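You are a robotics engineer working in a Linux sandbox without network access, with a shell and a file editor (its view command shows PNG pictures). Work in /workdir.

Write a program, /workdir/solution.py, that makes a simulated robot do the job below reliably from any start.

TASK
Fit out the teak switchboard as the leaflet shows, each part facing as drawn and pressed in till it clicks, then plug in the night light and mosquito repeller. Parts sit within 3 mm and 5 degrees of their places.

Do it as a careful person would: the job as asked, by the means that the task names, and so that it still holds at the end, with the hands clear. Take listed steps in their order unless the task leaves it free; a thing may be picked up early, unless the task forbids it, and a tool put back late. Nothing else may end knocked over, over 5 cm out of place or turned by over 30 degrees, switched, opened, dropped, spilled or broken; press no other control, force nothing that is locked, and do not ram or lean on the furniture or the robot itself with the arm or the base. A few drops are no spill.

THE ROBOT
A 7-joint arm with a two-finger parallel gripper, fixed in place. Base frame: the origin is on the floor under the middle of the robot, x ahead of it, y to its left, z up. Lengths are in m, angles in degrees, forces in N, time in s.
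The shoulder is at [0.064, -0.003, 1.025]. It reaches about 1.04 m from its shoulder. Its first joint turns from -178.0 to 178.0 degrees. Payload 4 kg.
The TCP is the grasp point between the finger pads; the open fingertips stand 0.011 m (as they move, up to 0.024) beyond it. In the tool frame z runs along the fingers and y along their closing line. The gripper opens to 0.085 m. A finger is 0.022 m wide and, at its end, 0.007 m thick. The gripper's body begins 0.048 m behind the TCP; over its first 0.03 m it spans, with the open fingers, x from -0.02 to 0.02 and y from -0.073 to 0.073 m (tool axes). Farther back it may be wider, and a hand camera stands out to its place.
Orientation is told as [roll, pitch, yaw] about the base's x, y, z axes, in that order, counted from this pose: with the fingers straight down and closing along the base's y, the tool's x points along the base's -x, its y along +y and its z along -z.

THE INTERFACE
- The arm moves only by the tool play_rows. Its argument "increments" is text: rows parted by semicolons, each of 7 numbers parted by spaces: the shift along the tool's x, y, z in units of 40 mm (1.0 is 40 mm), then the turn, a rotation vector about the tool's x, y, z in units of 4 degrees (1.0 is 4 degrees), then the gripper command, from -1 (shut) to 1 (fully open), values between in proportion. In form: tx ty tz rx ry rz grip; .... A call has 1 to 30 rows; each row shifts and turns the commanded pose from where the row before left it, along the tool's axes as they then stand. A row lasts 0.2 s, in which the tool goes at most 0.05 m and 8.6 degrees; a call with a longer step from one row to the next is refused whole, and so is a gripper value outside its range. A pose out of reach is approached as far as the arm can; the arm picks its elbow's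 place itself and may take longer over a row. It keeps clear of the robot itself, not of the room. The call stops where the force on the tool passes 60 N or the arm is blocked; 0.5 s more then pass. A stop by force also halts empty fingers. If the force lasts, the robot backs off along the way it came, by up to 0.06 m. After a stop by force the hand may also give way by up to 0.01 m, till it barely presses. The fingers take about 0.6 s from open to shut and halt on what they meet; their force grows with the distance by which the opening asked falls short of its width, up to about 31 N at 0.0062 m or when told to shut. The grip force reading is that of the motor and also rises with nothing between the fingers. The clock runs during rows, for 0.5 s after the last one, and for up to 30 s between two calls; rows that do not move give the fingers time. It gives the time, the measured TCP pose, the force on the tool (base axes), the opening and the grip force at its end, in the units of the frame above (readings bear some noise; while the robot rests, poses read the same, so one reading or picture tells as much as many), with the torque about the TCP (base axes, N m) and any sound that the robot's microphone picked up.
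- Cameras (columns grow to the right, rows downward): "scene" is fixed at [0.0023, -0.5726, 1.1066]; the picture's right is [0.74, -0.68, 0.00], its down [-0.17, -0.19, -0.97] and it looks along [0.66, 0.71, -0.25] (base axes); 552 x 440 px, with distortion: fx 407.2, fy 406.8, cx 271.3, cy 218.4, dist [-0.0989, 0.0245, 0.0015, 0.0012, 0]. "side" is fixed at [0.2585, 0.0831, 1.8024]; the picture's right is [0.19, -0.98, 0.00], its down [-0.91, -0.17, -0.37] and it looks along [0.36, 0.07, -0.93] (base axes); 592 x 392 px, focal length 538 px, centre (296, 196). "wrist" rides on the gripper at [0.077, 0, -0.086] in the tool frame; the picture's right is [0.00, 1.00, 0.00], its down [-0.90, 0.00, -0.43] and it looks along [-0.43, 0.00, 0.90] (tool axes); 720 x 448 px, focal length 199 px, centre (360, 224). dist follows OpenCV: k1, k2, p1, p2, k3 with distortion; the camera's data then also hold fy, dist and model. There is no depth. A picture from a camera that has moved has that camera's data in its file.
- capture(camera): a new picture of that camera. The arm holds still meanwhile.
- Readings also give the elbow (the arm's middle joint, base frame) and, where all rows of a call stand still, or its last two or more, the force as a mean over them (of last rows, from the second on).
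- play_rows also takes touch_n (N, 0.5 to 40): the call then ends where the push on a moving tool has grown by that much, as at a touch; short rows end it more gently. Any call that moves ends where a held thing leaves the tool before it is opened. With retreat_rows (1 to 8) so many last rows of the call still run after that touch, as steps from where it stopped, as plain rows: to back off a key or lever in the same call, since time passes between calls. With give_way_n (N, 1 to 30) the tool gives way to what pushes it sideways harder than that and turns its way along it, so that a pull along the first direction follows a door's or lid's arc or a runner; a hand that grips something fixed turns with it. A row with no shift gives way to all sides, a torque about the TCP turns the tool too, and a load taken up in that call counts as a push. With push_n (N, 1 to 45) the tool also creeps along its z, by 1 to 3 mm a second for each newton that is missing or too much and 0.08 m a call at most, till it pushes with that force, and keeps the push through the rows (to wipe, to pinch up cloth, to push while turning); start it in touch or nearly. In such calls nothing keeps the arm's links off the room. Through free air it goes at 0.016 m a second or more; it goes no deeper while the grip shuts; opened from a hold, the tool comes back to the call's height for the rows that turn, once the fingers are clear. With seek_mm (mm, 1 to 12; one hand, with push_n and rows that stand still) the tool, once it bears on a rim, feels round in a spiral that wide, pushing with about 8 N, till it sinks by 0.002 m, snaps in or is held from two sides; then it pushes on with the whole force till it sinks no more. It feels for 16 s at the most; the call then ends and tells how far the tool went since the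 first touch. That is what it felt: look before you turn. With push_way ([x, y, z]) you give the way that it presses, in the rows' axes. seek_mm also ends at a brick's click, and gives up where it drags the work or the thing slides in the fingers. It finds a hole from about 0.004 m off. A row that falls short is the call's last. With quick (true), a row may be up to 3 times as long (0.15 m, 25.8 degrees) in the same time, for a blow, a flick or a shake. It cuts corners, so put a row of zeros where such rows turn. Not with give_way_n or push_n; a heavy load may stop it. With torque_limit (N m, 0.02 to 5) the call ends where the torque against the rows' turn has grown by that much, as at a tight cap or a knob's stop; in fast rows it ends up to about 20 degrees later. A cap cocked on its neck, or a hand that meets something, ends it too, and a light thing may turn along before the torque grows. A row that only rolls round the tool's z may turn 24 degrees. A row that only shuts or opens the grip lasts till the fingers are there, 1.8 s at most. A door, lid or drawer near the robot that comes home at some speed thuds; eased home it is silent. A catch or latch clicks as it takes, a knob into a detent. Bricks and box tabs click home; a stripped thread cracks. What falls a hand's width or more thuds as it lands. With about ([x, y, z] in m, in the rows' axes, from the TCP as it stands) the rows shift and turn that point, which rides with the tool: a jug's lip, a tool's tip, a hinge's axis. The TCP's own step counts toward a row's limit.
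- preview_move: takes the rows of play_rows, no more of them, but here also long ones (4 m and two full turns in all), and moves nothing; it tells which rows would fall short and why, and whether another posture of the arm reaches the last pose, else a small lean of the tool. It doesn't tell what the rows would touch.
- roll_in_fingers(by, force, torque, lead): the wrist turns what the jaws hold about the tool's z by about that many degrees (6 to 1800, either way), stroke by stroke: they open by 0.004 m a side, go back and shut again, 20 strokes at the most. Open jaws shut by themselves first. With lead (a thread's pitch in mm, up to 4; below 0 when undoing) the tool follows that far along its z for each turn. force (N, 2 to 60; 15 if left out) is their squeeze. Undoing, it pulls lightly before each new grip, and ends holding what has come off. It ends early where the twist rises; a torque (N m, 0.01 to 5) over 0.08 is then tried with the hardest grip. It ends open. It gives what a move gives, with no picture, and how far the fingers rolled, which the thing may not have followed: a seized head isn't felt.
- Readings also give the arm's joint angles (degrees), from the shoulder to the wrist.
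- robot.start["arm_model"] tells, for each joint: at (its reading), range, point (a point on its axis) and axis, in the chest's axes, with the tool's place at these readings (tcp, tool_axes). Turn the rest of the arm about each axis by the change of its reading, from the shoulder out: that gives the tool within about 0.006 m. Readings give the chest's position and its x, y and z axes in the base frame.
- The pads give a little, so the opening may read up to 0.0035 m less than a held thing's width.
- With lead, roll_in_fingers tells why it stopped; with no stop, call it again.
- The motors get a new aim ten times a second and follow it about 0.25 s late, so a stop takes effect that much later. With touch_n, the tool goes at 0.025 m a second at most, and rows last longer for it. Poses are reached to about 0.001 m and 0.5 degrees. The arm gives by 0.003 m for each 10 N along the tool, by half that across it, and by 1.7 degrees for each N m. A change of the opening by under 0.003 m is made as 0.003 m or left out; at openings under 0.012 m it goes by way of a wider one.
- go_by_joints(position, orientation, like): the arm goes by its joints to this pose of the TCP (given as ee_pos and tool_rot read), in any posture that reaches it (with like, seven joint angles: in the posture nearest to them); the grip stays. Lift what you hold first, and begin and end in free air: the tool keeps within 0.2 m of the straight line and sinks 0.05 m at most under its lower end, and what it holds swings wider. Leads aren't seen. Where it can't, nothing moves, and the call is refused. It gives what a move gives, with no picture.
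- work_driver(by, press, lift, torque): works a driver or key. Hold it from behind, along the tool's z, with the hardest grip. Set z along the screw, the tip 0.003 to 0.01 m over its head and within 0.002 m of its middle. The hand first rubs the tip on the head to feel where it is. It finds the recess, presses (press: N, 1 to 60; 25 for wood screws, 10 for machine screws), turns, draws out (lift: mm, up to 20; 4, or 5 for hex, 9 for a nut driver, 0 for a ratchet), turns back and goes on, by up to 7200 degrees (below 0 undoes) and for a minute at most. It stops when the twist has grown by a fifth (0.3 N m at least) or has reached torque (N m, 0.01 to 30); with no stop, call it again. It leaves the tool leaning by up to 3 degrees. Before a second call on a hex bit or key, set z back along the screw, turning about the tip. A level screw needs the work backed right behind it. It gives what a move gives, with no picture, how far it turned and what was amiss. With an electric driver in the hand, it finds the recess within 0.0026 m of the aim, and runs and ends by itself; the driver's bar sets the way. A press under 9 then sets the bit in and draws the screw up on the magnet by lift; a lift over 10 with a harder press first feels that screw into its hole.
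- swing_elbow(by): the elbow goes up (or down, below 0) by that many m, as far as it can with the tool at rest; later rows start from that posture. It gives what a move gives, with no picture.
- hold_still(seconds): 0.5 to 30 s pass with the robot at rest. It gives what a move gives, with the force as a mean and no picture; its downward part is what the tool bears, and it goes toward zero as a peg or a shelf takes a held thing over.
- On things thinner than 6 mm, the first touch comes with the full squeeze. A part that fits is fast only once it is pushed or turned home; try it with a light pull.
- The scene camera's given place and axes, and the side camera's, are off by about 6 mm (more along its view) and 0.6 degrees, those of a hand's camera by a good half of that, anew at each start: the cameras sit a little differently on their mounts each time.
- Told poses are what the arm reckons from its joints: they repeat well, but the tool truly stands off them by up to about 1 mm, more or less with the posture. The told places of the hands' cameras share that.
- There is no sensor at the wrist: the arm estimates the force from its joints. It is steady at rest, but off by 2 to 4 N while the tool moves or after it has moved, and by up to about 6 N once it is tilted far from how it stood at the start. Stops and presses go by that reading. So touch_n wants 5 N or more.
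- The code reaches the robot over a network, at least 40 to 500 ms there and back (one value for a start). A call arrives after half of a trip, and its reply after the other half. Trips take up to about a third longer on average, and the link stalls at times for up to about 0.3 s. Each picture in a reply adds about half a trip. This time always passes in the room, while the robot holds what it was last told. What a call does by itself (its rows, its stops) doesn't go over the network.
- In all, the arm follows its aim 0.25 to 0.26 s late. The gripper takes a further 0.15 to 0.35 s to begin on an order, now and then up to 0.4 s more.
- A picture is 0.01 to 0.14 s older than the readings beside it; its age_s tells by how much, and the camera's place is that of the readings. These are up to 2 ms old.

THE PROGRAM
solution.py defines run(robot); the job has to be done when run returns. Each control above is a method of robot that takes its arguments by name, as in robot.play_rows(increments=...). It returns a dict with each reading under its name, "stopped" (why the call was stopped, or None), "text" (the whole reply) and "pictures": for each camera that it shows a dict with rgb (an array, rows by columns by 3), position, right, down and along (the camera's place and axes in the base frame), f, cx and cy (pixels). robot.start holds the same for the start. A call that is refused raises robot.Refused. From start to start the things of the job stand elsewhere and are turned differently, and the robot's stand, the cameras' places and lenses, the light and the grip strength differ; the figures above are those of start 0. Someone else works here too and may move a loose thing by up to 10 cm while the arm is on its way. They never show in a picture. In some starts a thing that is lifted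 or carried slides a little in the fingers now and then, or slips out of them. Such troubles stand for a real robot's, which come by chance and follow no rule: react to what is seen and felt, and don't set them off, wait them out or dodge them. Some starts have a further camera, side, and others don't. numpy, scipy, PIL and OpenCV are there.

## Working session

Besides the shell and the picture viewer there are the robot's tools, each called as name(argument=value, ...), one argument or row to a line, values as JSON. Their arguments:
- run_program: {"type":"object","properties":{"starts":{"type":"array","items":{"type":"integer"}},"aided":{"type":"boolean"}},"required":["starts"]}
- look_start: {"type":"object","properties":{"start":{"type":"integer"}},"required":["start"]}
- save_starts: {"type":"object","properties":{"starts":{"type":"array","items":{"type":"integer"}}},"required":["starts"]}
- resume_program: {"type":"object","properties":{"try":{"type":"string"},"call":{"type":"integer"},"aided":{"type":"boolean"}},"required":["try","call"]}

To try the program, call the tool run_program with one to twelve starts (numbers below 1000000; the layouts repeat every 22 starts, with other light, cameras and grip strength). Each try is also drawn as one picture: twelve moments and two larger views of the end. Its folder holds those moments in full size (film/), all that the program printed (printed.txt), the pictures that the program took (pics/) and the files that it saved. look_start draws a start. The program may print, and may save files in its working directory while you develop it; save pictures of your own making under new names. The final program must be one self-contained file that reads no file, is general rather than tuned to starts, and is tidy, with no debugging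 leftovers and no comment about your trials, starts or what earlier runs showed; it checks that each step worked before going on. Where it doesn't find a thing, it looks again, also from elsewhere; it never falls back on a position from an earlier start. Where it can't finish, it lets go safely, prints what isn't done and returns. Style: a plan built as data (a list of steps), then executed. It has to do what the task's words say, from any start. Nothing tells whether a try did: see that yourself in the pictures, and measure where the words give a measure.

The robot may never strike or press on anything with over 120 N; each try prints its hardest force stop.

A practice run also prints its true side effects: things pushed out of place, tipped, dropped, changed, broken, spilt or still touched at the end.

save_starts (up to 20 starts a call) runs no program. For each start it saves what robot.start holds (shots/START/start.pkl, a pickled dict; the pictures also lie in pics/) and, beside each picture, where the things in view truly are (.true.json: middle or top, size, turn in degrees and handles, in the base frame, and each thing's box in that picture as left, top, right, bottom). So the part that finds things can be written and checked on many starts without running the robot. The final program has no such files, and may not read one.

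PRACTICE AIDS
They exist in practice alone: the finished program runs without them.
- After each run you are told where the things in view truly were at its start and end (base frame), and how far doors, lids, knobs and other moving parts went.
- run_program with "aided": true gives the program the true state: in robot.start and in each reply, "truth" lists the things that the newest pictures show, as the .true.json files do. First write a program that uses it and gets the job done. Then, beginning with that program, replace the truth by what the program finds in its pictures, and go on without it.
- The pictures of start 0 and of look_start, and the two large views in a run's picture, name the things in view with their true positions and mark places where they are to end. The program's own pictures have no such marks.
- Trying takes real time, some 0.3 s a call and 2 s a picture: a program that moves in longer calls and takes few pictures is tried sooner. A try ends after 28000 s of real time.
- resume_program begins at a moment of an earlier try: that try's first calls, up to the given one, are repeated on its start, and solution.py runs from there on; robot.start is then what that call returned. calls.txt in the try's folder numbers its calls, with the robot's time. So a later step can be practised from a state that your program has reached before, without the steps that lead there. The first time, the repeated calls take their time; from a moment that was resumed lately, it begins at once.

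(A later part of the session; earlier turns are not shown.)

```bash
cd /workdir && cat src/00_head.py src/10_solid.py src/12_colour.py src/15_models.py
```

```text
"""Fit out the teak switchboard as the leaflet shows, then plug in the night light and the mosquito repeller.

The hand camera finds the board and the loose parts by fitting shape models to its pictures. Each part is
fetched (and laid down and taken anew until it can be held the right way), lined up over its place by sight,
let in, pressed home and checked. The order of the work is the list PLAN at the end of the file.
Models are given in millimetres, all else in metres; poses are 4 x 4 matrices in the robot's base frame.
"""
import itertools
from collections import Counter, namedtuple
from copy import copy
from functools import cache, cached_property

import cv2
import numpy as np
from scipy.ndimage import gaussian_filter
from scipy.spatial import ConvexHull
from scipy.spatial.transform import Rotation

MM = 0.001
X, Y, Z = np.eye(3)


class Trouble(Exception):
    """Something did not go as meant; the text says what."""


# ---------------------------------------------------------------- poses

def pose(position=(0, 0, 0), rotation=None):
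    T = np.eye(4)
    T[:3, 3] = position
    if rotation is not None:
        T[:3, :3] = rotation
    return T


def turn(axis, degrees):
    return Rotation.from_rotvec(np.asarray(axis, float) * np.radians(degrees)).as_matrix()


def inverse(T):
    return pose(-T[:3, :3].T @ T[:3, 3], T[:3, :3].T)


def apply(T, points):
    return np.asarray(points) @ T[:3, :3].T + T[:3, 3]


def shifted(T, by):
    return pose(by) @ T


def from_twist(twist):
    return pose(twist[:3], Rotation.from_rotvec(twist[3:]).as_matrix())


def to_twist(T):
    return np.r_[T[:3, 3], Rotation.from_matrix(T[:3, :3]).as_rotvec()]


def heading_of(direction):
    return np.degrees(np.arctan2(direction[1], direction[0]))


def level(T, height):
    return pose([*T[:2, 3], height], turn(Z, heading_of(T[:3, 0])))


def apart(A, B):
    """Distance (m) and angle (degrees) between two poses."""
    twist = to_twist(inverse(A) @ B)
    return np.linalg.norm(twist[:3]), np.degrees(np.linalg.norm(twist[3:]))


def between(A, B, share):
    return A @ from_twist(to_twist(inverse(A) @ B) * share)


def unit(v):
    return v / np.linalg.norm(v, axis=-1, keepdims=True)


def ramp(value, start, end):
    """0 at the start and before it, 1 at the end and beyond."""
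    return np.clip((value - start) / (end - start), 0, 1)


def sphere_points(n):
    k = np.arange(n) + 0.5
    z, a = 1 - 2 * k / n, np.pi * (1 + 5 ** 0.5) * k
    return np.c_[np.sqrt(1 - z * z) * np.cos(a), np.sqrt(1 - z * z) * np.sin(a), z]


# ---------------------------------------------------------------- shapes

class Solid:
    """A convex piece of one colour. A mark is a flat patch on a face: it is seen but takes no room."""

    def __init__(self, colour, points, mark=False, rounding=0.0):
        self.colour, self.mark, self.rounding = colour, mark, rounding * MM
        self.points = np.asarray(points, float) * MM
        self.planes = np.unique(ConvexHull(self.points).equations.round(7), axis=0)
        low, high = self.points.min(0), self.points.max(0)
        self.middle, self.half = (low + high) / 2, (high - low) / 2

    def moved(self, by):
        return Solid(self.colour, (self.points + by) / MM, self.mark, self.rounding / MM)


def block(colour, width, depth, z0, z1, x=0, y=0, rounding=0, mark=False):
    signs = np.array(list(itertools.product((-1, 1), repeat=3)))
    points = signs * (np.array([width, depth, z1 - z0]) / 2 - rounding)
    if rounding:
        corner = unit(np.array([c for c in itertools.product((0.0, 1.0), repeat=3) if any(c)]))
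        points = (points[:, None] + rounding * signs[:, None] * corner).reshape(-1, 3)
    return Solid(colour, points + [x, y, (z0 + z1) / 2], mark, rounding)


def lathe(colour, profile, x=0, y=0, sides=12, mark=False, rounding=0):
    """A round piece from (z, diameter) pairs."""
    a = np.arange(sides) * 2 * np.pi / sides
    rings = [np.c_[x + d / 2 * np.cos(a), y + d / 2 * np.sin(a), np.full(sides, z)] for z, d in profile]
    return Solid(colour, np.vstack(rings), mark, rounding)


def ball(colour, diameter, z):
    return Solid(colour, sphere_points(120) * diameter / 2 + [0, 0, z], rounding=diameter / 2)


def patch(colour, width, depth, z, x=0, y=0):
    return block(colour, width, depth, z - 0.05, z + 0.05, x, y, mark=True)


def dot(colour, diameter, z, x=0, y=0):
    return lathe(colour, [(z - 0.05, diameter), (z + 0.05, diameter)], x, y, mark=True)


def pin(diameter, x, y):
    return lathe("brass", [(0, diameter), (-11.5, diameter), (-14, diameter / 2)], x, y, sides=8)


def cast(solids, origin, rays):
    """For each ray the index of the first solid that it meets (-1: none) and 1 / its distance in ray lengths."""
    index, nearness, ways = np.full(len(rays), -1), np.zeros(len(rays)), unit(rays)
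    for i, solid in enumerate(solids):
        to, gap = solid.middle - origin, solid.planes[:, :3] @ origin + solid.planes[:, 3]
        chosen, front = np.flatnonzero((ways @ to) ** 2 >= to @ to - solid.half @ solid.half), gap > 0
        if len(chosen) and front.any():
            w = (solid.planes[:, :3] / -(gap[:, None] + 1e-12)) @ rays[chosen].T
            enter = w[front].min(0)
            hit = (enter > w[~front].max(0)) & (enter > nearness[chosen])
            index[chosen[hit]], nearness[chosen[hit]] = i, enter[hit]
    return index, nearness


# Each material's shades from deep shadow to gloss, under a light that shows the wooden mat as MAT_COLOUR.
MAT_COLOUR = np.array([170, 142, 108])
SHADES = {
    "white": [(116, 108, 96), (178, 169, 158), (223, 221, 218), (247, 246, 246), (296, 295, 294)],
    "dark": [(32, 26, 21), (50, 45, 41), (85, 82, 80), (100, 97, 95), (128, 124, 121)],
    "black": [(26, 21, 15), (40, 35, 30), (54, 50, 46), (75, 70, 66), (150, 143, 138)],
    "hole": [(26, 14, 6), (60, 50, 36), (95, 88, 76), (140, 132, 122)],
    "steel": [(110, 108, 104), (155, 155, 154), (205, 200, 196)],
    "red": [(85, 21, 12), (150, 36, 26), (215, 42, 36), (255, 65, 58), (275, 150, 145)],
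    "salmon": [(110, 37, 18), (160, 57, 29), (235, 112, 76), (275, 150, 115)],
    "brown": [(62, 36, 20), (100, 60, 38), (155, 88, 58), (168, 102, 72), (215, 180, 165)],
    "yellow": [(112, 92, 56), (175, 152, 98), (222, 208, 148), (255, 244, 180), (285, 278, 225)],
    "blue": [(40, 60, 110), (52, 80, 142), (110, 120, 165)],
    "green": [(43, 87, 41), (68, 142, 68), (88, 186, 92), (125, 220, 128)],
    "orange": [(90, 45, 16), (150, 75, 26), (215, 115, 45), (270, 155, 78), (290, 210, 160)],
    "brass": [(83, 42, 6), (125, 86, 32), (175, 136, 70), (245, 210, 135)],
    "cream": [(100, 80, 53), (170, 150, 112), (220, 208, 175), (255, 248, 220), (295, 288, 258)],
    "teak": [(58, 36, 21), (105, 68, 45), (148, 100, 73), (175, 128, 102)],
    "grey": [(80, 76, 73), (97, 94, 93), (120, 116, 114)],
    "slot": [(9, 6, 4), (22, 19, 18), (36, 28, 25), (100, 72, 52)],
    "mat": [(75, 60, 44), (135, 110, 83), (165, 138, 105), (182, 152, 117), (212, 180, 141)],
    "pine": [(74, 50, 27), (150, 112, 70), (212, 168, 114), (228, 186, 130), (256, 214, 156)],
    "table": [(70, 80, 90), (118, 138, 153), (135, 158, 177), (168, 192, 214)],
}
COLOURS = [*SHADES, "other", "hand"]
MAT, OTHER, HAND = (COLOURS.index(name) for name in ("mat", "other", "hand"))
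LEVELS = 52


def colour_code(rgb):
    return (np.clip(rgb, 0, 255) // 5).astype(np.int32) @ np.array([LEVELS ** 2, LEVELS, 1], np.int32)


def colour_table(mat_colour, cast_doubt=0.015):
    """The log likelihood of each material for each colour code, under the light that gives the mat this colour."""
    rng, rows, count = np.random.default_rng(0), [], 40000
    for shades in map(np.array, SHADES.values()):
        along = rng.uniform(0, len(shades) - 1, count)
        rgb = np.stack([np.interp(along, range(len(shades)), channel) for channel in shades.T], axis=1)
        rgb += rng.normal(size=(count, 3)) * (cast_doubt * rgb + 0.03 * np.ptp(rgb, axis=1, keepdims=True))
        rgb *= np.exp(rng.normal(0, 0.1, (count, 1))) * mat_colour / MAT_COLOUR
        counts = np.bincount(colour_code(rgb), minlength=LEVELS ** 3).reshape([LEVELS] * 3).astype(np.float32)
        row = (0.9 * gaussian_filter(counts, 0.55) + 0.1 * gaussian_filter(counts, 1.7)).ravel()
        rows.append(row / row.mean())
    rows += [0.3 * np.max(rows, axis=0)] * 2
    return np.log(np.array(rows, np.float32) + 2)


class Model:
    """A rigid thing made of solids; the first solid is the one whose colour gives it away."""

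    def __init__(self, solids, symmetry=1, lookalikes=1):
        self.solids = solids
        self.points = np.vstack([s.points for s in solids])
        self.low, self.high = self.points.min(0), self.points.max(0)
        self.middle = (self.low + self.high) / 2
        self.radius = np.linalg.norm(self.points - self.middle, axis=1).max()
        self.colours = sorted({COLOURS.index(s.colour) for s in solids})
        self.details = [COLOURS.index(s.colour) for s in solids if s.mark or s.colour == "brass"]
        self.same = [pose(rotation=turn(Z, 360 * i / symmetry)) for i in range(symmetry)]
        self.alike = [pose(rotation=turn(Z, 360 * i / lookalikes)) for i in range(lookalikes)]

    @cached_property
    def silhouettes(self):
        """For each of DIRECTIONS: evenly spread surface points seen from there, their colours, the area of each."""
        count, rng = 160, np.random.default_rng(0)
        across = np.linspace(-self.radius, self.radius, 44)
        points, colours, areas = [], [], []
        for direction in DIRECTIONS:
            u = unit(np.cross(direction, [0.3, 0.5, 0.8]))
            eye = self.middle + 0.2 * direction
            rays = (across[:, None, None] * u + across[None, :, None] * np.cross(direction, u)).reshape(-1, 3)
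            rays = rays - 0.2 * direction
            index, nearness = cast(self.solids, eye, rays)
            seen = np.flatnonzero(index >= 0)
            chosen = rng.permutation(seen[np.linspace(0, len(seen) - 1, count).astype(int)])
            points.append(eye + rays[chosen] / nearness[chosen, None])
            colours.append([self.colours.index(COLOURS.index(self.solids[i].colour)) for i in index[chosen]])
            areas.append(len(seen) * (across[1] - across[0]) ** 2)
        return np.array(points, np.float32), np.array(colours), np.array(areas)


DIRECTIONS = sphere_points(300)


def module(colour, width, *details, **turns):
    """A module: its origin is under the middle of its face plate, y is toward the back of the case."""
    body = block("dark", width - 3, 38, -20, 0, rounding=1)
    return Model([block(colour, width, 45, 0, 16, rounding=0.6), body, *details], **turns)


def rocker():
    paddle = [[x, y, z] for x in (-7.6, 7.6) for y in (-17.4, 17.4) for z in (15, 18.3 + 0.09 * y)]
    lamp = [[x, y, z + 0.09 * y] for x in (-4.9, 4.9) for y in (8.7, 14) for z in (18.3, 18.4)]
    return module("white", 23, Solid("white", paddle), Solid("red", lamp, mark=True), lookalikes=2)


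def regulator():
    angles = np.radians(np.arange(10, 171, 40))
    steps = [dot("blue", 1.8 + i, 16, -18 * np.cos(a), 18 * np.sin(a)) for i, a in enumerate(angles)]
    return module("white", 47, lathe("steel", [(16, 6), (25, 6), (27, 3)], rounding=2), *steps, lookalikes=4)


FRAME, CAP = "cover frame", "regulator cap"
MODELS = {
    "rocker": rocker(),
    "fuse module": module("brown", 23, dot("hole", 7, 16, 0, 13), dot("hole", 7, 16, 0, -13), symmetry=2),
    "indicator": module("red", 23, block("salmon", 13.5, 28, 16, 18), symmetry=2),
    "fan regulator": regulator(),
    "two-pin socket": module("yellow", 23, dot("hole", 5.8, 16, 0, 9.5), dot("hole", 5.8, 16, 0, -9.5), symmetry=2),
    "three-pin socket": module("white", 47, dot("hole", 7.8, 16, 0, 12.5), dot("hole", 5.8, 16, 9.5, -8.5),
                               dot("hole", 5.8, 16, -9.5, -8.5), lookalikes=4),
    FRAME: Model([block("cream", 312, 6.2, 0, 12, 0, 26.4), block("cream", 312, 6.2, 0, 12, 0, -26.4),
                  block("cream", 15.8, 59, 0, 12, 148.2), block("cream", 15.8, 59, 0, 12, -148.2)], symmetry=2),
    CAP: Model([lathe("black", [(0, 26), (18, 26)], sides=24, rounding=8)], symmetry=12),
    "fuse carrier": Model([block("white", 14, 36, 3, 24.2, rounding=3), block("white", 21, 41.8, 0, 8, rounding=1.7),
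                           pin(5.8, 0, 13), pin(5.8, 0, -13)], symmetry=2),
    "night light": Model([ball("green", 33, 35.5), block("white", 24, 40, 0, 20, rounding=3),
                          lathe("green", [(20, 21), (27, 25)], sides=16), pin(4.6, 0, 9.5), pin(4.6, 0, -9.5)], symmetry=2),
    "mosquito repeller": Model([block("orange", 39.6, 41.7, 0.2, 28, rounding=5.2),
                                lathe("white", [(28, 26), (36, 26)], sides=16, rounding=4), dot("dark", 16, 36),
                                pin(7, 0, 12.5), pin(4.5, 9.5, -8.5), pin(4.5, -9.5, -8.5)], lookalikes=4),
}

# The board's origin is the middle of the case's top; x runs from the labelled end along the slots, y to the back.
SLOT_X = (-128, -102, -76, -50, -12, 26, 52, 78, 116)
MAT_Z, TABLE_Z = -44, -56
CASE = Model([block("teak", 336, 88, MAT_Z, 0, rounding=1), patch("grey", 305, 61.4, 0),
              *(patch("slot", 44.8 if i in (4, 8) else 20.8, 38.8, 0.1, x) for i, x in enumerate(SLOT_X))])
STANDS = Model([*(block("pine", 56, 56, MAT_Z, MAT_Z + 16, x, 42) for x in (-260, 245, 335)),
                *(block("teak", 10, 66, MAT_Z, MAT_Z + 8, x, -130) for x in (-98, 98))])
BENCH = Model([block("mat", 880, 340, TABLE_Z, MAT_Z, 0, -20), block("table", 1500, 600, TABLE_Z - 30, TABLE_Z, -70, 50),
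               *STANDS.solids])
BASKET = Model([block("other", 260, 400, TABLE_Z, 38, -615, 53, rounding=10)])
LEAFLET = Model([block("other", 490, 30, 0, 325, 0, 15)])
LEAFLET_POSE = pose(np.array([0, 160, TABLE_Z]) * MM, turn(X, -33.5))


def fingertip(opening):
    """How far the fingertips stand beyond the TCP: they swing forward as they shut."""
    return np.sqrt(0.05715 ** 2 - (opening / 2 - 0.005) ** 2) - 0.0327


def hand_boxes(opening):
    """The hand as boxes (x0, x1, y0, y1, z0, z1) in the tool's axes; the first two are the fingers."""
    h, t = opening / 2 / MM, fingertip(opening) / MM
    half = [(-11, 11, h, h + 7.5, t - 38, t), (-14, 14, h, h + 17, t - 52, t - 37), (-20, 20, 0, h + 31, -70, t - 48)]
    mirrored = [box for x0, x1, y0, y1, z0, z1 in half for box in ((x0, x1, y0, y1, z0, z1), (x0, x1, -y1, -y0, z0, z1))]
    return mirrored + [(-20, 20, -73, 73, -105, -60), (-36, 36, -38, 38, -145, -78), (-55, -36, -24, 24, -120, -82),
                       (62, 99, -18, 18, -114, -79), (36, 82, -46, 46, -165, -138), (-44, 44, -44, 44, -330, -145)]


def hand_solids(opening, margin):
    """What of the hand shows in its camera's pictures, grown by a margin (mm)."""
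    h, t = opening / 2 / MM, fingertip(opening) / MM
    boxes = [*hand_boxes(opening)[:4], (-20, 20, -73, 73, -105, -53), (-36, 36, -38, 38, -145, -78)]
    shapes = [list(itertools.product(box[:2], box[2:4], box[4:])) for box in boxes]
    link = [(h - 3, t - 47), (h + 33, t - 47), (min(h - 3, 9), -58), (h + 33, -70)]
    shapes += [[(x, side * y, z) for x in (-20, 20) for y, z in link] for side in (1, -1)]
    corners = margin * np.array(list(itertools.product((-1, 1), repeat=3)))
    return [Solid("hand", (np.array(shape)[:, None] + corners).reshape(-1, 3)) for shape in shapes]


class Thing:
    """A model at a pose."""

    def __init__(self, name, model, at):
        self.name, self.model, self.pose = name, model, at

    @property
    def middle(self):
        return apply(self.pose, self.model.middle)

    def at(self, new_pose):
        return Thing(self.name, self.model, new_pose)


def fixtures(bench):
    """What stands fast, given the pose of the mat."""
    return [Thing("bench", BENCH, bench), Thing("basket", BASKET, bench), Thing("leaflet", LEAFLET, bench @ LEAFLET_POSE)]
```

```bash
cd /workdir && cat src/20_vision.py
```

```text
# ---------------------------------------------------------------- pictures

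class Camera:
    """What is known of the hand camera: its place on the tool, the error of that, and how it shows colours."""

    def __init__(self, picture, tool):
        u, _, vt = np.linalg.svd(np.c_[picture["right"], picture["down"], picture["along"]])
        self.place = inverse(tool) @ pose(picture["position"], u @ vt)
        self.error, self.doubt, self.table = np.eye(4), 6, colour_table(1.05 * MAT_COLOUR, 0.05)

    def balance(self, views, things):
        mat = np.vstack([view.rgb[::8, ::8][view.render(things, stride=8)[0] == MAT] for view in views])
        self.table = colour_table(np.median(mat, axis=0))
        for view in views:
            view.correct(self)


class View:
    """A picture of the hand camera, with the tool's pose and the opening at that time."""

    def __init__(self, camera, picture, tool, opening):
        self.rgb = picture["rgb"].astype(np.float32)
        self.focal, self.centre = picture["f"], np.array([picture["cx"], picture["cy"]]) - 0.5
        self.size, self.code = np.array(self.rgb.shape[1::-1]), colour_code(self.rgb)
        self.tool, self.told, self.opening = tool, tool @ camera.place, opening
        self.correct(camera)

    def correct(self, camera):
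        self.pose, self.table = self.told @ camera.error, camera.table
        self.hand = [Thing("hand", Model(hand_solids(self.opening, camera.doubt)), self.tool)]

    def cover(self, held):
        """From now on count a held thing as part of the hand."""
        grown = [Solid("hand", (s.points + 1.2 * MM * np.sign(s.points - s.middle)) / MM) for s in held.model.solids]
        self.hand = [*self.hand, Thing("hand", Model(grown), held.pose)]

    @property
    def eye(self):
        return self.pose[:3, 3]

    def project(self, points):
        local = (points - self.eye) @ self.pose[:3, :3]
        return local[..., :2] / np.maximum(local[..., 2:], 1e-3) * self.focal + self.centre

    def depth(self, point):
        return (point - self.eye) @ self.pose[:3, 2]

    def inside(self, pixels, border=0):
        return np.all((pixels >= border) & (pixels < self.size - 1 - border), axis=-1)

    def trace(self, things, pixels):
        """What each pixel should show: its colour, its nearness (1 / depth), the thing and the solid."""
        rays = np.c_[(pixels - self.centre) / self.focal, np.ones(len(pixels))] @ self.pose[:3, :3].T
        ways = unit(rays)
        colour, nearness = np.full(len(rays), OTHER), np.zeros(len(rays))
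        owner, piece = np.full(len(rays), -1), np.full(len(rays), -1)
        for number, thing in enumerate([*things, *self.hand]):
            to = thing.middle - self.eye
            chosen = np.flatnonzero((ways @ to) ** 2 >= to @ to - thing.model.radius ** 2)
            if len(chosen):
                back = inverse(thing.pose)
                index, near = cast(thing.model.solids, apply(back, self.eye), rays[chosen] @ back[:3, :3].T)
                first = near > nearness[chosen]
                chosen, index = chosen[first], index[first]
                colour[chosen] = np.array([COLOURS.index(s.colour) for s in thing.model.solids])[index]
                nearness[chosen], owner[chosen], piece[chosen] = near[first], number, index
        return colour, nearness, owner, piece

    def render(self, things, low=(0, 0), high=None, stride=1):
        high = self.size if high is None else high
        u, v = np.meshgrid(np.arange(low[0], high[0], stride), np.arange(low[1], high[1], stride))
        return [layer.reshape(u.shape) for layer in self.trace(things, np.c_[u.ravel(), v.ravel()].astype(float))]

    def evidence(self, colour, expected, code):
        """How much better a colour explains these pixels than what is expected there."""
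        usual = np.maximum(self.table[expected, code], self.table[MAT, code] - 1.5)
        return np.clip(self.table[colour, code] - usual, -4, 4) * (expected != HAND)


class Window:
    """The evidence for the colours of a model in the part of a picture around a point."""

    def __init__(self, view, model, point, others, reach=0.015):
        self.view, self.model = view, model
        corners = view.project(point + (model.radius + reach) * 1.1 * DIRECTIONS[::6])
        self.low = np.clip(corners.min(0), 0, view.size - 2).astype(int)
        self.high = np.clip(corners.max(0), self.low + 2, view.size).astype(int)
        expected, self.nearness = view.render(others, self.low, self.high)[:2]
        code = view.code[self.low[1]:self.high[1], self.low[0]:self.high[0]]
        self.open = (expected != HAND) & (self.nearness * (view.depth(point) - 0.6 * model.radius) < 1)
        self.maps = np.array([view.evidence(c, expected, code) * self.open for c in model.colours])
        self.scale = view.focal / max(view.depth(point), 0.03)

    def blurred(self, blur):
        maps = [cv2.GaussianBlur(m, (0, 0), max(0.5, blur * self.scale)) for m in self.maps.astype(np.float32)]
        return np.pad(maps, ((0, 0), (1, 1), (1, 1)))

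    def rough(self, maps, rotations, origins, count, shifts=np.zeros((1, 3))):
        """Evidence (times m^2) for many poses at once, each at several shifts, from a few surface points."""
        points, colours, areas = self.model.silhouettes
        middles = origins + rotations @ self.model.middle
        seen_from = (np.einsum("nij,ni->nj", rotations, self.view.eye - middles) @ DIRECTIONS.T).argmax(1)
        pixels = self.view.project(points[seen_from, :count] @ rotations.transpose(0, 2, 1) + origins[:, None])
        pixels = (pixels - self.low + 1.5).astype(np.float32)
        layer = colours[seen_from, :count] * maps[0].size
        height, width = maps.shape[1:]
        scores = []
        for du, dv in self.view.project(middles.mean(0) + shifts) - self.view.project(middles.mean(0)):
            u = np.clip(pixels[..., 0] + np.float32(du), 0, width - 1).astype(np.int32)
            v = np.clip(pixels[..., 1] + np.float32(dv), 0, height - 1).astype(np.int32)
            scores.append(maps.take(layer + v * width + u).mean(1))
        return np.array(scores).T * areas[seen_from, None]

    def exact(self, thing):
        """Sums over the pixels that the thing would cover (in m^2): of evidence, of area, and of how much better
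        its small details (marks, pins) explain theirs than its main colour would."""
        colour, nearness, owner, _ = self.view.render([thing], self.low, self.high)
        v, u = np.nonzero((owner == 0) & self.open & (nearness > 0.99 * self.nearness))
        slant = self.view.depth(thing.middle) / np.linalg.norm(thing.middle - self.view.eye)
        gained = self.maps[np.searchsorted(self.model.colours, colour[v, u]), v, u]
        plain = self.maps[self.model.colours.index(COLOURS.index(self.model.solids[0].colour)), v, u]
        detail = np.isin(colour[v, u], self.model.details)
        return np.array([gained.sum(), len(u), (gained - np.maximum(plain, 0))[detail].sum()]) * slant / self.scale ** 2


# ---------------------------------------------------------------- fitting outlines

def outline(thing, view, others):
    """Points on the thing's visible outlines: in its own frame, as pixels, their outward normals, their colours."""
    parts = []
    for number, solid in enumerate(thing.model.solids):
        world = apply(thing.pose, solid.points)
        depth, pixels = view.depth(world), view.project(world)
        if depth.min() < 0.005:
            continue
        a = cv2.convexHull(pixels.astype(np.float32), returnPoints=False)[:, 0]
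        b = np.roll(a, -1)
        side = pixels[b] - pixels[a]
        length = np.linalg.norm(side, axis=1) + 1e-9
        ends = np.cumsum(length)
        step = max(2.0, ends[-1] / 400)
        along = np.arange(step / 2, ends[-1], step)
        k = np.searchsorted(ends, along)
        share = 1 - (ends[k] - along) / length[k]
        true_share = share * depth[a[k]] / (share * depth[a[k]] + (1 - share) * depth[b[k]])
        local = solid.points[a[k]] + true_share[:, None] * (solid.points[b[k]] - solid.points[a[k]])
        parts.append(np.c_[local, pixels[a[k]] + share[:, None] * side[k], side[k, ::-1] * [1, -1] / length[k, None],
                           np.full(len(k), number)])
    rows = np.vstack(parts) if parts else np.zeros((0, 8))
    rows = rows[view.inside(rows[:, 3:5], 8)]
    pixels, normals = rows[:, 3:5], rows[:, 5:7]
    colour, nearness, owner, piece = (layer.reshape(2, -1) for layer in view.trace(
        [thing, *others], np.vstack([pixels - 1.2 * normals, pixels + 1.5 * normals])))
    good = (owner[0] == 0) & (piece[0] == rows[:, 7]) & (colour[0] != colour[1]) & (colour[1] != HAND)
    return rows[good, :3], pixels[good], normals[good], colour[0, good]


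def find_edges(thing, view, others, reach):
    """Look across each outline for the true edge: the points (own frame), the edge's pixels and the normals."""
    points, pixels, normals, colours = outline(thing, view, others)
    if not len(points):
        return points, pixels, normals
    offsets = np.arange(-reach - 2, reach + 2.01, 0.5)
    line = (pixels[:, None] + offsets[:, None] * normals[:, None]).astype(np.float32)
    beside = (0.7 * normals[:, None, ::-1] * [1, -1]).astype(np.float32)
    profile = sum(cv2.remap(view.rgb, line + k * beside, None, cv2.INTER_CUBIC) for k in (-1, 0, 1)) / 3
    nearest = np.clip(np.rint(line).astype(int), 0, view.size - 1)
    likely = view.table[colours[:, None], view.code[nearest[..., 1], nearest[..., 0]]]
    step = np.linalg.norm(profile[:, 5:-1] - profile[:, 1:-5], axis=2)
    middle, offsets = step[:, 1:-1], offsets[4:-4]
    peak = (middle >= step[:, :-2]) & (middle >= step[:, 2:]) & (middle > 12)
    fitting = np.clip(likely[:, :-8] - likely[:, 8:], -1.5, 2.5)
    merit = np.where(peak, 0.5 * np.log(middle + 1) + 0.5 * fitting - 0.7 * (offsets / reach) ** 2, -np.inf)
    rows, k = np.flatnonzero(peak.any(1)), merit.argmax(1)[peak.any(1)]
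    before, best, after = step[rows, k], step[rows, k + 1], step[rows, k + 2]
    found = offsets[k] + 0.25 * (before - after) / np.minimum(before - 2 * best + after, -1e-6)
    return points[rows], pixels[rows] + found[:, None] * normals[rows], normals[rows]


def edge_errors(view, at, edges):
    """Pixels between outline and edges, and how they grow with a twist of the thing and of the camera."""
    points, pixels, normals = edges
    relative = inverse(view.pose) @ at
    seen = apply(relative, points)
    flat = seen[:, :2] / seen[:, 2:]
    errors = ((flat * view.focal + view.centre - pixels) * normals).sum(1)
    slope = np.c_[normals, -(normals * flat).sum(1)] * view.focal / seen[:, 2:]
    own = slope @ relative[:3, :3]
    return errors, np.c_[own, np.cross(points, own)], -np.c_[slope, np.cross(seen, slope)]


def edge_weights(errors, reach):
    """Stray edges count little, and since neighbours err alike a picture counts as some forty edge points."""
    return 1 / (1 + (errors / (0.25 * reach)) ** 2) / (0.15 * reach) ** 2 * min(1.0, 40 / max(len(errors), 1))


def spread(millimetres, degrees):
    return np.r_[np.multiply(millimetres, MM) * np.ones(3), np.radians(degrees) * np.ones(3)]


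def fit(thing, views, others, sigma=spread(10, 20), frame=None, prior=None, reaches=(4, 3, 2, 2)):
    """Move a thing's outlines onto the edges in the views. It is held to a prior pose by sigma, in a frame's axes."""
    at = thing.pose
    prior = at if prior is None else prior
    axes = np.eye(3) if frame is None else frame[:3, :3].T @ prior[:3, :3]
    hold = np.kron(np.eye(2), axes) / sigma[:, None]
    for reach in reaches:
        found = [find_edges(thing.at(at), view, others, reach) for view in views]
        for _ in range(4):
            A, b = hold.T @ hold, -hold.T @ hold @ to_twist(inverse(prior) @ at)
            for view, edges in zip(views, found):
                errors, J, _ = edge_errors(view, at, edges)
                weighted = J.T * edge_weights(errors, reach)
                A, b = A + weighted @ J, b - weighted @ errors
            at = at @ from_twist(np.linalg.solve(A, b))
    return thing.at(at)


def outline_share(thing, views, others, fewest=20):
    """The share of a thing's visible outlines that lie on edges."""
    close = total = 0
    for view in views:
        total += len(outline(thing, view, others)[0])
        close += np.sum(abs(edge_errors(view, thing.pose, find_edges(thing, view, others, 2))[0]) < 1.0)
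    return close / max(total, fewest)


def calibrate(case, views, height=None):
    """Fit the level case and the camera's error on its mount together; the case's height may be known by touch.
    Returns both and the share of the case's outlines that then lie on edges."""
    at, mount, free = case.pose, np.eye(4), [0, 1, 2, 5]
    hold = np.diag(np.r_[0, 0, 0 if height is None else (0.05 * MM) ** -2, 0, spread(4, 0.5) ** -2])
    views = [copy(view) for view in views]
    for reach in (22, 16, 12, 8, 5, 3, 2, 2) if height is None else (8, 5, 3, 2, 2):
        found = [find_edges(case.at(at), view, [], reach) for view in views]
        for _ in range(5):
            A, b = hold.copy(), -hold @ np.r_[0, 0, at[2, 3] - (height or 0), 0, to_twist(mount)]
            for view, edges in zip(views, found):
                errors, own, camera = edge_errors(view, at, edges)
                J = np.c_[own[:, free], camera]
                weighted = J.T * edge_weights(errors, reach) * 4 * min(1, len(errors) / 400)
                A, b = A + weighted @ J, b - weighted @ errors
            step = np.linalg.solve(A + 1e-3 * np.eye(10), b)
            at, mount = at @ from_twist(np.r_[step[:3], 0, 0, step[3]]), mount @ from_twist(step[4:])
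            for view in views:
                view.pose = view.told @ mount
    return case.at(at), mount, outline_share(case.at(at), views, [])


# ---------------------------------------------------------------- finding things

Sighting = namedtuple("Sighting", "thing evidence match details")
ANY_TURN = np.array([Rotation.align_vectors([d], [Z])[0].as_matrix() @ turn(Z, a)
                     for d in sphere_points(110) for a in range(0, 360, 20)])


def best_views(views, point, count):
    """The views that show a point best: near, from above, not behind the hand."""
    def merit(view):
        pixel = view.project(point)
        if not view.inside(pixel, 15) or view.trace([], pixel[None])[0][0] == HAND:
            return 0
        to = view.eye - point
        return to[2] / (to @ to)
    return [view for worth, view in sorted(((merit(v), v) for v in views), key=lambda p: -p[0])[:count] if worth > 0]


def judge(thing, windows):
    evidence, area, details = sum(window.exact(thing) for window in windows)
    return Sighting(thing, (evidence + 2 * details) / len(windows), evidence / max(area, 2e-4), details / len(windows))


def climb(windows, at, shift, angle, rounds=9):
    """Improve a pose by trying many small changes of it, less and less bold. Returns the pose and its evidence."""
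    rng, middle = np.random.default_rng(1), windows[0].model.middle
    maps = [window.blurred(1.2 * MM) for window in windows]
    rotation, centre = at[:3, :3], apply(at, middle)
    for k in range(rounds):
        twists = rng.normal(size=(140, 6)) * spread(shift / MM, angle) * 0.76 ** k
        twists[0] = 0
        rotations = Rotation.from_rotvec(twists[:, 3:]).as_matrix() @ rotation
        origins = centre + twists[:, :3] - rotations @ middle
        scores = sum(w.rough(m, rotations, origins, 160)[:, 0] for w, m in zip(windows, maps))
        best = twists[np.argsort(-scores)[:7]].mean(0)
        rotation, centre = Rotation.from_rotvec(best[3:]).as_matrix() @ rotation, centre + best[:3]
    return pose(centre - rotation @ middle, rotation), scores.max() / len(windows)


def face(thing, views, others, windows):
    """Fit a thing in each of the turns that look alike. Returns the best, and its lead in evidence over the next."""
    fitted = fit(thing, views, others)
    turned = [fit(fitted.at(fitted.pose @ T), views, others, reaches=(3, 2)) for T in thing.model.alike[1:]]
    ranked = sorted((judge(t, windows) for t in [fitted, *turned]), key=lambda s: -s.evidence)
    return ranked[0], ranked[0].evidence - ranked[1].evidence if turned else np.inf


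class Hunch:
    """The guess that a spot of a part's main colour is that part; cheaply scored in every turn, pursued if good."""

    def __init__(self, name, point, views, others):
        self.name, self.point, self.others, self.views = name, point, others, best_views(views, point, 4)
        self.model, self.score = MODELS[name], 0
        if self.views:
            self.windows = [Window(view, self.model, point, others, 0.025) for view in self.views]
            shifts = np.array(list(itertools.product((-6, 0, 6), (-6, 0, 6), (-12, -4, 4)))) * MM
            origins = point - ANY_TURN @ self.model.solids[0].middle
            scores = np.mean([w.rough(w.blurred(2.5 * MM), ANY_TURN, origins, 32, shifts) for w in self.windows[:3]], 0)
            self.scores, self.origins, self.score = scores.max(1), origins + shifts[scores.argmax(1)], scores.max()

    def pursue(self):
        scores, starts = self.scores.copy(), []
        while len(starts) < 6 and scores.max() > 0.7 * self.score:
            k = scores.argmax()
            starts.append(climb(self.windows, pose(self.origins[k], ANY_TURN[k]), 4 * MM, 12))
            for T in self.model.same + self.model.alike:
                scores[np.einsum("nij,ij->n", ANY_TURN, ANY_TURN[k] @ T[:3, :3]) > 1 + 2 * np.cos(0.7)] = -np.inf
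        starts.sort(key=lambda start: -start[1])
        fitted = [judge(fit(Thing(self.name, self.model, at), self.views, self.others), self.windows)
                  for at, score in starts[:3] if score >= starts[0][1] - 0.15 * abs(starts[0][1])]
        return face(max(fitted, key=lambda s: s.evidence).thing, self.views, self.others, self.windows)[0]


def spots(counts, views, known, bench):
    """For each colour so many points over the table where the views agree on it and nothing known explains it."""
    x, y = np.meshgrid(np.arange(-0.54, 0.68, 4 * MM), np.arange(-0.28, 0.2, 4 * MM))
    grid = apply(bench, np.stack([np.stack([x, y, np.full_like(x, z * MM)], -1) for z in (-40, -28, -14, 4, 24)]))
    totals, weights = {colour: np.zeros(grid.shape[:3]) for colour in counts}, np.full(grid.shape[:3], 0.2)
    for view in views:
        expected, nearness = view.render(known, stride=3)[:2]
        pixels, down = view.project(grid), unit(view.eye - grid)[..., 2]
        u, v = np.moveaxis(np.clip(pixels / 3 + 0.5, 0, view.size // 3 - 1).astype(int), -1, 0)
        weight = down.clip(0) ** 3 * view.inside(pixels)
        weight *= (expected[v, u] != HAND) & (nearness[v, u] * (view.depth(grid) - 0.02) < 1)
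        weights += weight
        for colour, total in totals.items():
            total += weight * view.evidence(COLOURS.index(colour), expected, view.code[::3, ::3])[v, u]
    found = {colour: [] for colour in counts}
    for colour, total in totals.items():
        layers = np.array([cv2.GaussianBlur(layer, (0, 0), 1.3) for layer in np.maximum(total / weights, -1)])
        strength = layers.max(0)
        while len(found[colour]) < counts[colour] and strength.max() > 0.2:
            row, column = np.unravel_index(strength.argmax(), strength.shape)
            found[colour].append(grid[layers[:, row, column].argmax(), row, column])
            strength[np.hypot(x - x[row, column], y - y[row, column]) < 0.03] = -np.inf
    return found


def overlap(a, b):
    """Whether two things would stand in each other."""
    def pierces(first, second):
        middles = apply(inverse(second.pose) @ first.pose, [s.middle for s in first.model.solids if not s.mark])
        return any(np.all(abs(middles - s.middle) < s.half + MM, axis=1).any() for s in second.model.solids)
    return pierces(a, b) or pierces(b, a)


def convincing(sighting, views, others):
    """A part is taken as seen if both its colours and its outlines are there."""
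    return sighting.match > 0.8 and sighting.match * outline_share(sighting.thing, views, others) > 0.9


def still_there(thing, views, others):
    """Whether the views leave room for the belief that a thing is where it was."""
    windows = [Window(view, thing.model, thing.middle, others, 0) for view in best_views(views, thing.middle, 2)]
    evidence, area, _ = sum((window.exact(thing) for window in windows), np.zeros(3))
    return area < 2.5e-4 or evidence > 0.25 * area


def find_parts(names, views, known, bench):
    """Look for small parts of these names (one for each mention) among the known things; returns those found."""
    wanted, found = list(names), []
    while wanted:
        colours, others, count = [MODELS[name].solids[0].colour for name in wanted], known + found, len(found)
        pale = colours.count("white") + colours.count("yellow")
        places = spots({c: 3 + (pale if c == "white" else 0) for c in colours}, views, others, bench)
        hunches = [Hunch(name, point, views, others) for name in sorted(set(wanted))
                   for point in places[MODELS[name].solids[0].colour]]
        sightings = []
        for hunch in sorted((h for h in hunches if h.score > 3e-4), key=lambda h: -h.score):
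            rivals = [h.score for h in hunches if np.linalg.norm(h.point - hunch.point) < 0.02]
            peers = sorted((s.evidence for s in sightings if s.thing.name == hunch.name), reverse=True)
            ample = len(peers) > wanted.count(hunch.name) and peers[wanted.count(hunch.name)] > 2 * hunch.score
            if hunch.score > 0.7 * max(rivals) and not ample:
                sighting = hunch.pursue()
                if convincing(sighting, hunch.views, others):
                    sightings.append(sighting)
        sightings.sort(key=lambda s: -s.evidence)
        for rank, (thing, *_) in enumerate(sightings):
            if thing.name in wanted and not any(overlap(thing, s.thing) for s in sightings[:rank]):
                wanted.remove(thing.name)
                found.append(thing)
        if len(found) == count:
            break
    return found


def tints(rgb):
    """Lightness, redness and blueness, on scales that a change of light only shifts."""
    red, green, blue = np.moveaxis(np.log(np.asarray(rgb, np.float32) + 30), -1, 0)
    return np.stack([green, 4 * (red - green), 2 * (blue - green)], axis=-1)


def from_above(views, points):
    """The colours at points of a level plane, blended from the views."""
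    total, weights = 0, 0
    for view in views:
        free = (view.render([], stride=4)[0] != HAND).astype(np.float32)
        pixels, down = view.project(points).astype(np.float32), unit(view.eye - points)[..., 2]
        weight = cv2.remap(free, pixels / 4, None, cv2.INTER_NEAREST) * down.clip(0) ** 8
        total = total + cv2.remap(cv2.blur(view.rgb, (2, 2)), pixels, None, cv2.INTER_LINEAR) * weight[..., None]
        weights = weights + weight[..., None]
    return (total + 1e-5 * MAT_COLOUR) / (weights + 1e-5)


def sweep(model, views, heights, cell, headings=(0, 180)):
    """For each height of its top, the level pose at which a long thing seen from above is most like the pictures."""
    half = np.ceil((model.high[:2] + 0.02) / cell).astype(int)
    x, y = np.meshgrid(*[np.arange(-3 * n - 1, 3 * n + 2) * cell / 3 for n in half])
    index = cast(model.solids, 10 * Z, np.c_[x.ravel(), y.ravel(), np.full(x.size, -10.0)])[0].reshape(x.shape)
    shades = np.array([np.median(SHADES[solid.colour], axis=0) for solid in model.solids] + [MAT_COLOUR])
    plan = cv2.resize(tints(shades)[index], tuple(2 * half + 1), interpolation=cv2.INTER_AREA)
    n, centre, found = int(0.55 / cell), np.mean([view.eye[:2] for view in views], axis=0), []
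    x, y = np.meshgrid(*[np.arange(-n, n + 1) * cell] * 2)
    grain = np.random.default_rng(0).normal(0, 0.05, (*x.shape, 3)).astype(np.float32)
    for height in heights:
        picture, best = tints(from_above(views, np.stack([x + centre[0], y + centre[1], 0 * x + height], -1))), []
        for heading in np.arange(*headings, np.degrees(1.4 * cell / model.radius)):
            turned = cv2.warpAffine(picture, cv2.getRotationMatrix2D((n, n), heading, 1), x.shape,
                                    borderValue=tints(MAT_COLOUR).tolist())
            _, score, _, corner = cv2.minMaxLoc(cv2.matchTemplate(turned + grain, plan, cv2.TM_CCOEFF_NORMED))
            best.append((score, heading, *(corner + half - n) * cell))
        _, heading, along, across = max(best)
        found.append(pose([*centre, height], turn(Z, heading)) @ pose([along, across, -model.solids[0].points[:, 2].max()]))
    return found


def find_long(thing, views, known, candidates, sigma):
    """The case or the frame at the best of some rough poses, either way round; None if its outlines aren't there."""
    tries = [fit(thing.at(at @ pose(rotation=turn(Z, way))), views, known, sigma, reaches=(8, 6, 4, 3, 2, 2))
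             for at in candidates for way in range(0, 360, 180 * len(thing.model.same))]
    shares = [outline_share(found, views, known, 200) for found in tries]
    return tries[np.argmax(shares)] if max(shares) >= 0.7 else None


def right_end_up(cap, views):
    """The round cap with its bore at the end that shows one, and spun so that its y axis is level."""
    rings = np.array([[r * np.cos(a), r * np.sin(a), 0] for r in (1, 3, 4.5, 7, 8.5, 10) for a in np.arange(12) / 1.9])
    vote = 0
    for view, (end, sign) in itertools.product(views, ((cap.model.low[2], -1), (cap.model.high[2], 1))):
        points = apply(cap.pose, rings * MM + end * Z)
        facing, pixels = sign * unit(view.eye - points[0]) @ cap.pose[:3, 2], view.project(points)
        if facing > 0.4 and view.inside(pixels).all():
            light = np.log(cv2.remap(view.rgb, pixels[None].astype(np.float32), None, cv2.INTER_LINEAR)[0].sum(1) + 30)
            vote += sign * facing * (light[:36].std() - light[36:].std() - 0.06)
    axis = cap.pose[:3, 2] * (-1 if vote > 0 else 1)
    level = unit(np.cross(axis, Z if abs(axis[2]) < 0.9 else cap.middle * [1, 1, 0]))
    rotation = np.c_[np.cross(level, axis), level, axis]
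    return cap.at(pose(cap.middle - rotation @ cap.model.middle, rotation))


def identify(part, views, others):
    """A part as it lies near where it was seen before (or None), and its lead in evidence over other facings."""
    hunch = Hunch(part.name, apply(part.pose, part.model.solids[0].middle), views, others)
    if not hunch.views:
        return None, 0
    sightings = [face(thing, hunch.views, others, hunch.windows) for thing in (part, hunch.pursue().thing)]
    best, lead = max(sightings, key=lambda pair: pair[0].evidence)
    if not convincing(best, hunch.views, others) or outline_share(best.thing, hunch.views, others) < 0.5:
        return None, 0
    return right_end_up(best.thing, views) if part.name == CAP else best.thing, lead


# These show too little in the hand to be fitted freely; they are carried upright, so they can only slide down.
ONLY_SINKING = {FRAME: spread((0.25, 0.25, 3), (0.5, 4, 0.5)), CAP: spread((0.1, 0.1, 3), 0.2)}


def fit_held(guesses, view):
    """A part between the fingers, where it can have slid along the pads and turned about their closing line.
    One picture tells its distance poorly, so it is taken to sit as it was gripped unless its outlines say otherwise.
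    Returns the best fit from near the guesses or, if that is poor, from farther off, and its merit."""
    view, tip, taken = copy(view), view.tool @ pose(Z * 0.012), guesses[0]
    view.hand = []

    def fitted(part, handicap, sigma=spread((2, 0.3, 2), (0.8, 4, 0.8)), frame=view.tool):
        part = fit(part, [view], [], sigma, frame, reaches=(5, 4, 3, 2, 2))
        return part, outline_share(part, [view], []) - handicap

    if taken.name in ONLY_SINKING:
        found = [fitted(taken.at(taken.pose @ pose(-Z * by * MM)), by / 200, ONLY_SINKING[taken.name], None) for by in (0, 5, 10)]
        return max(found, key=lambda pair: pair[1])
    found = [fitted(part, 0.03 * k) for k, part in enumerate(guesses)]
    sight = unit(taken.middle - view.eye)
    along_sight = pose(rotation=np.c_[np.cross(view.tool[:3, 1], sight), view.tool[:3, 1], sight])
    unmoved = fitted(taken, -0.1, spread((0.5, 0.3, 0.08), (0.8, 0.4, 0.8)), along_sight)
    if np.linalg.norm(unmoved[0].middle - taken.middle) < 2 * MM:
        found.append(unmoved)
    if max(share for _, share in found) < 0.75:
        for x, z, angle in itertools.product((0, -5, 5), (0, 5, -5), (0, -12, 12, -26, 26)):
            slid = tip @ pose(np.array([x, 0, z]) * MM, turn(Y, angle)) @ inverse(tip) @ taken.pose
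            found.append(fitted(taken.at(slid), 0.05 + abs(angle) / 300))
    return max(found, key=lambda pair: pair[1])
```

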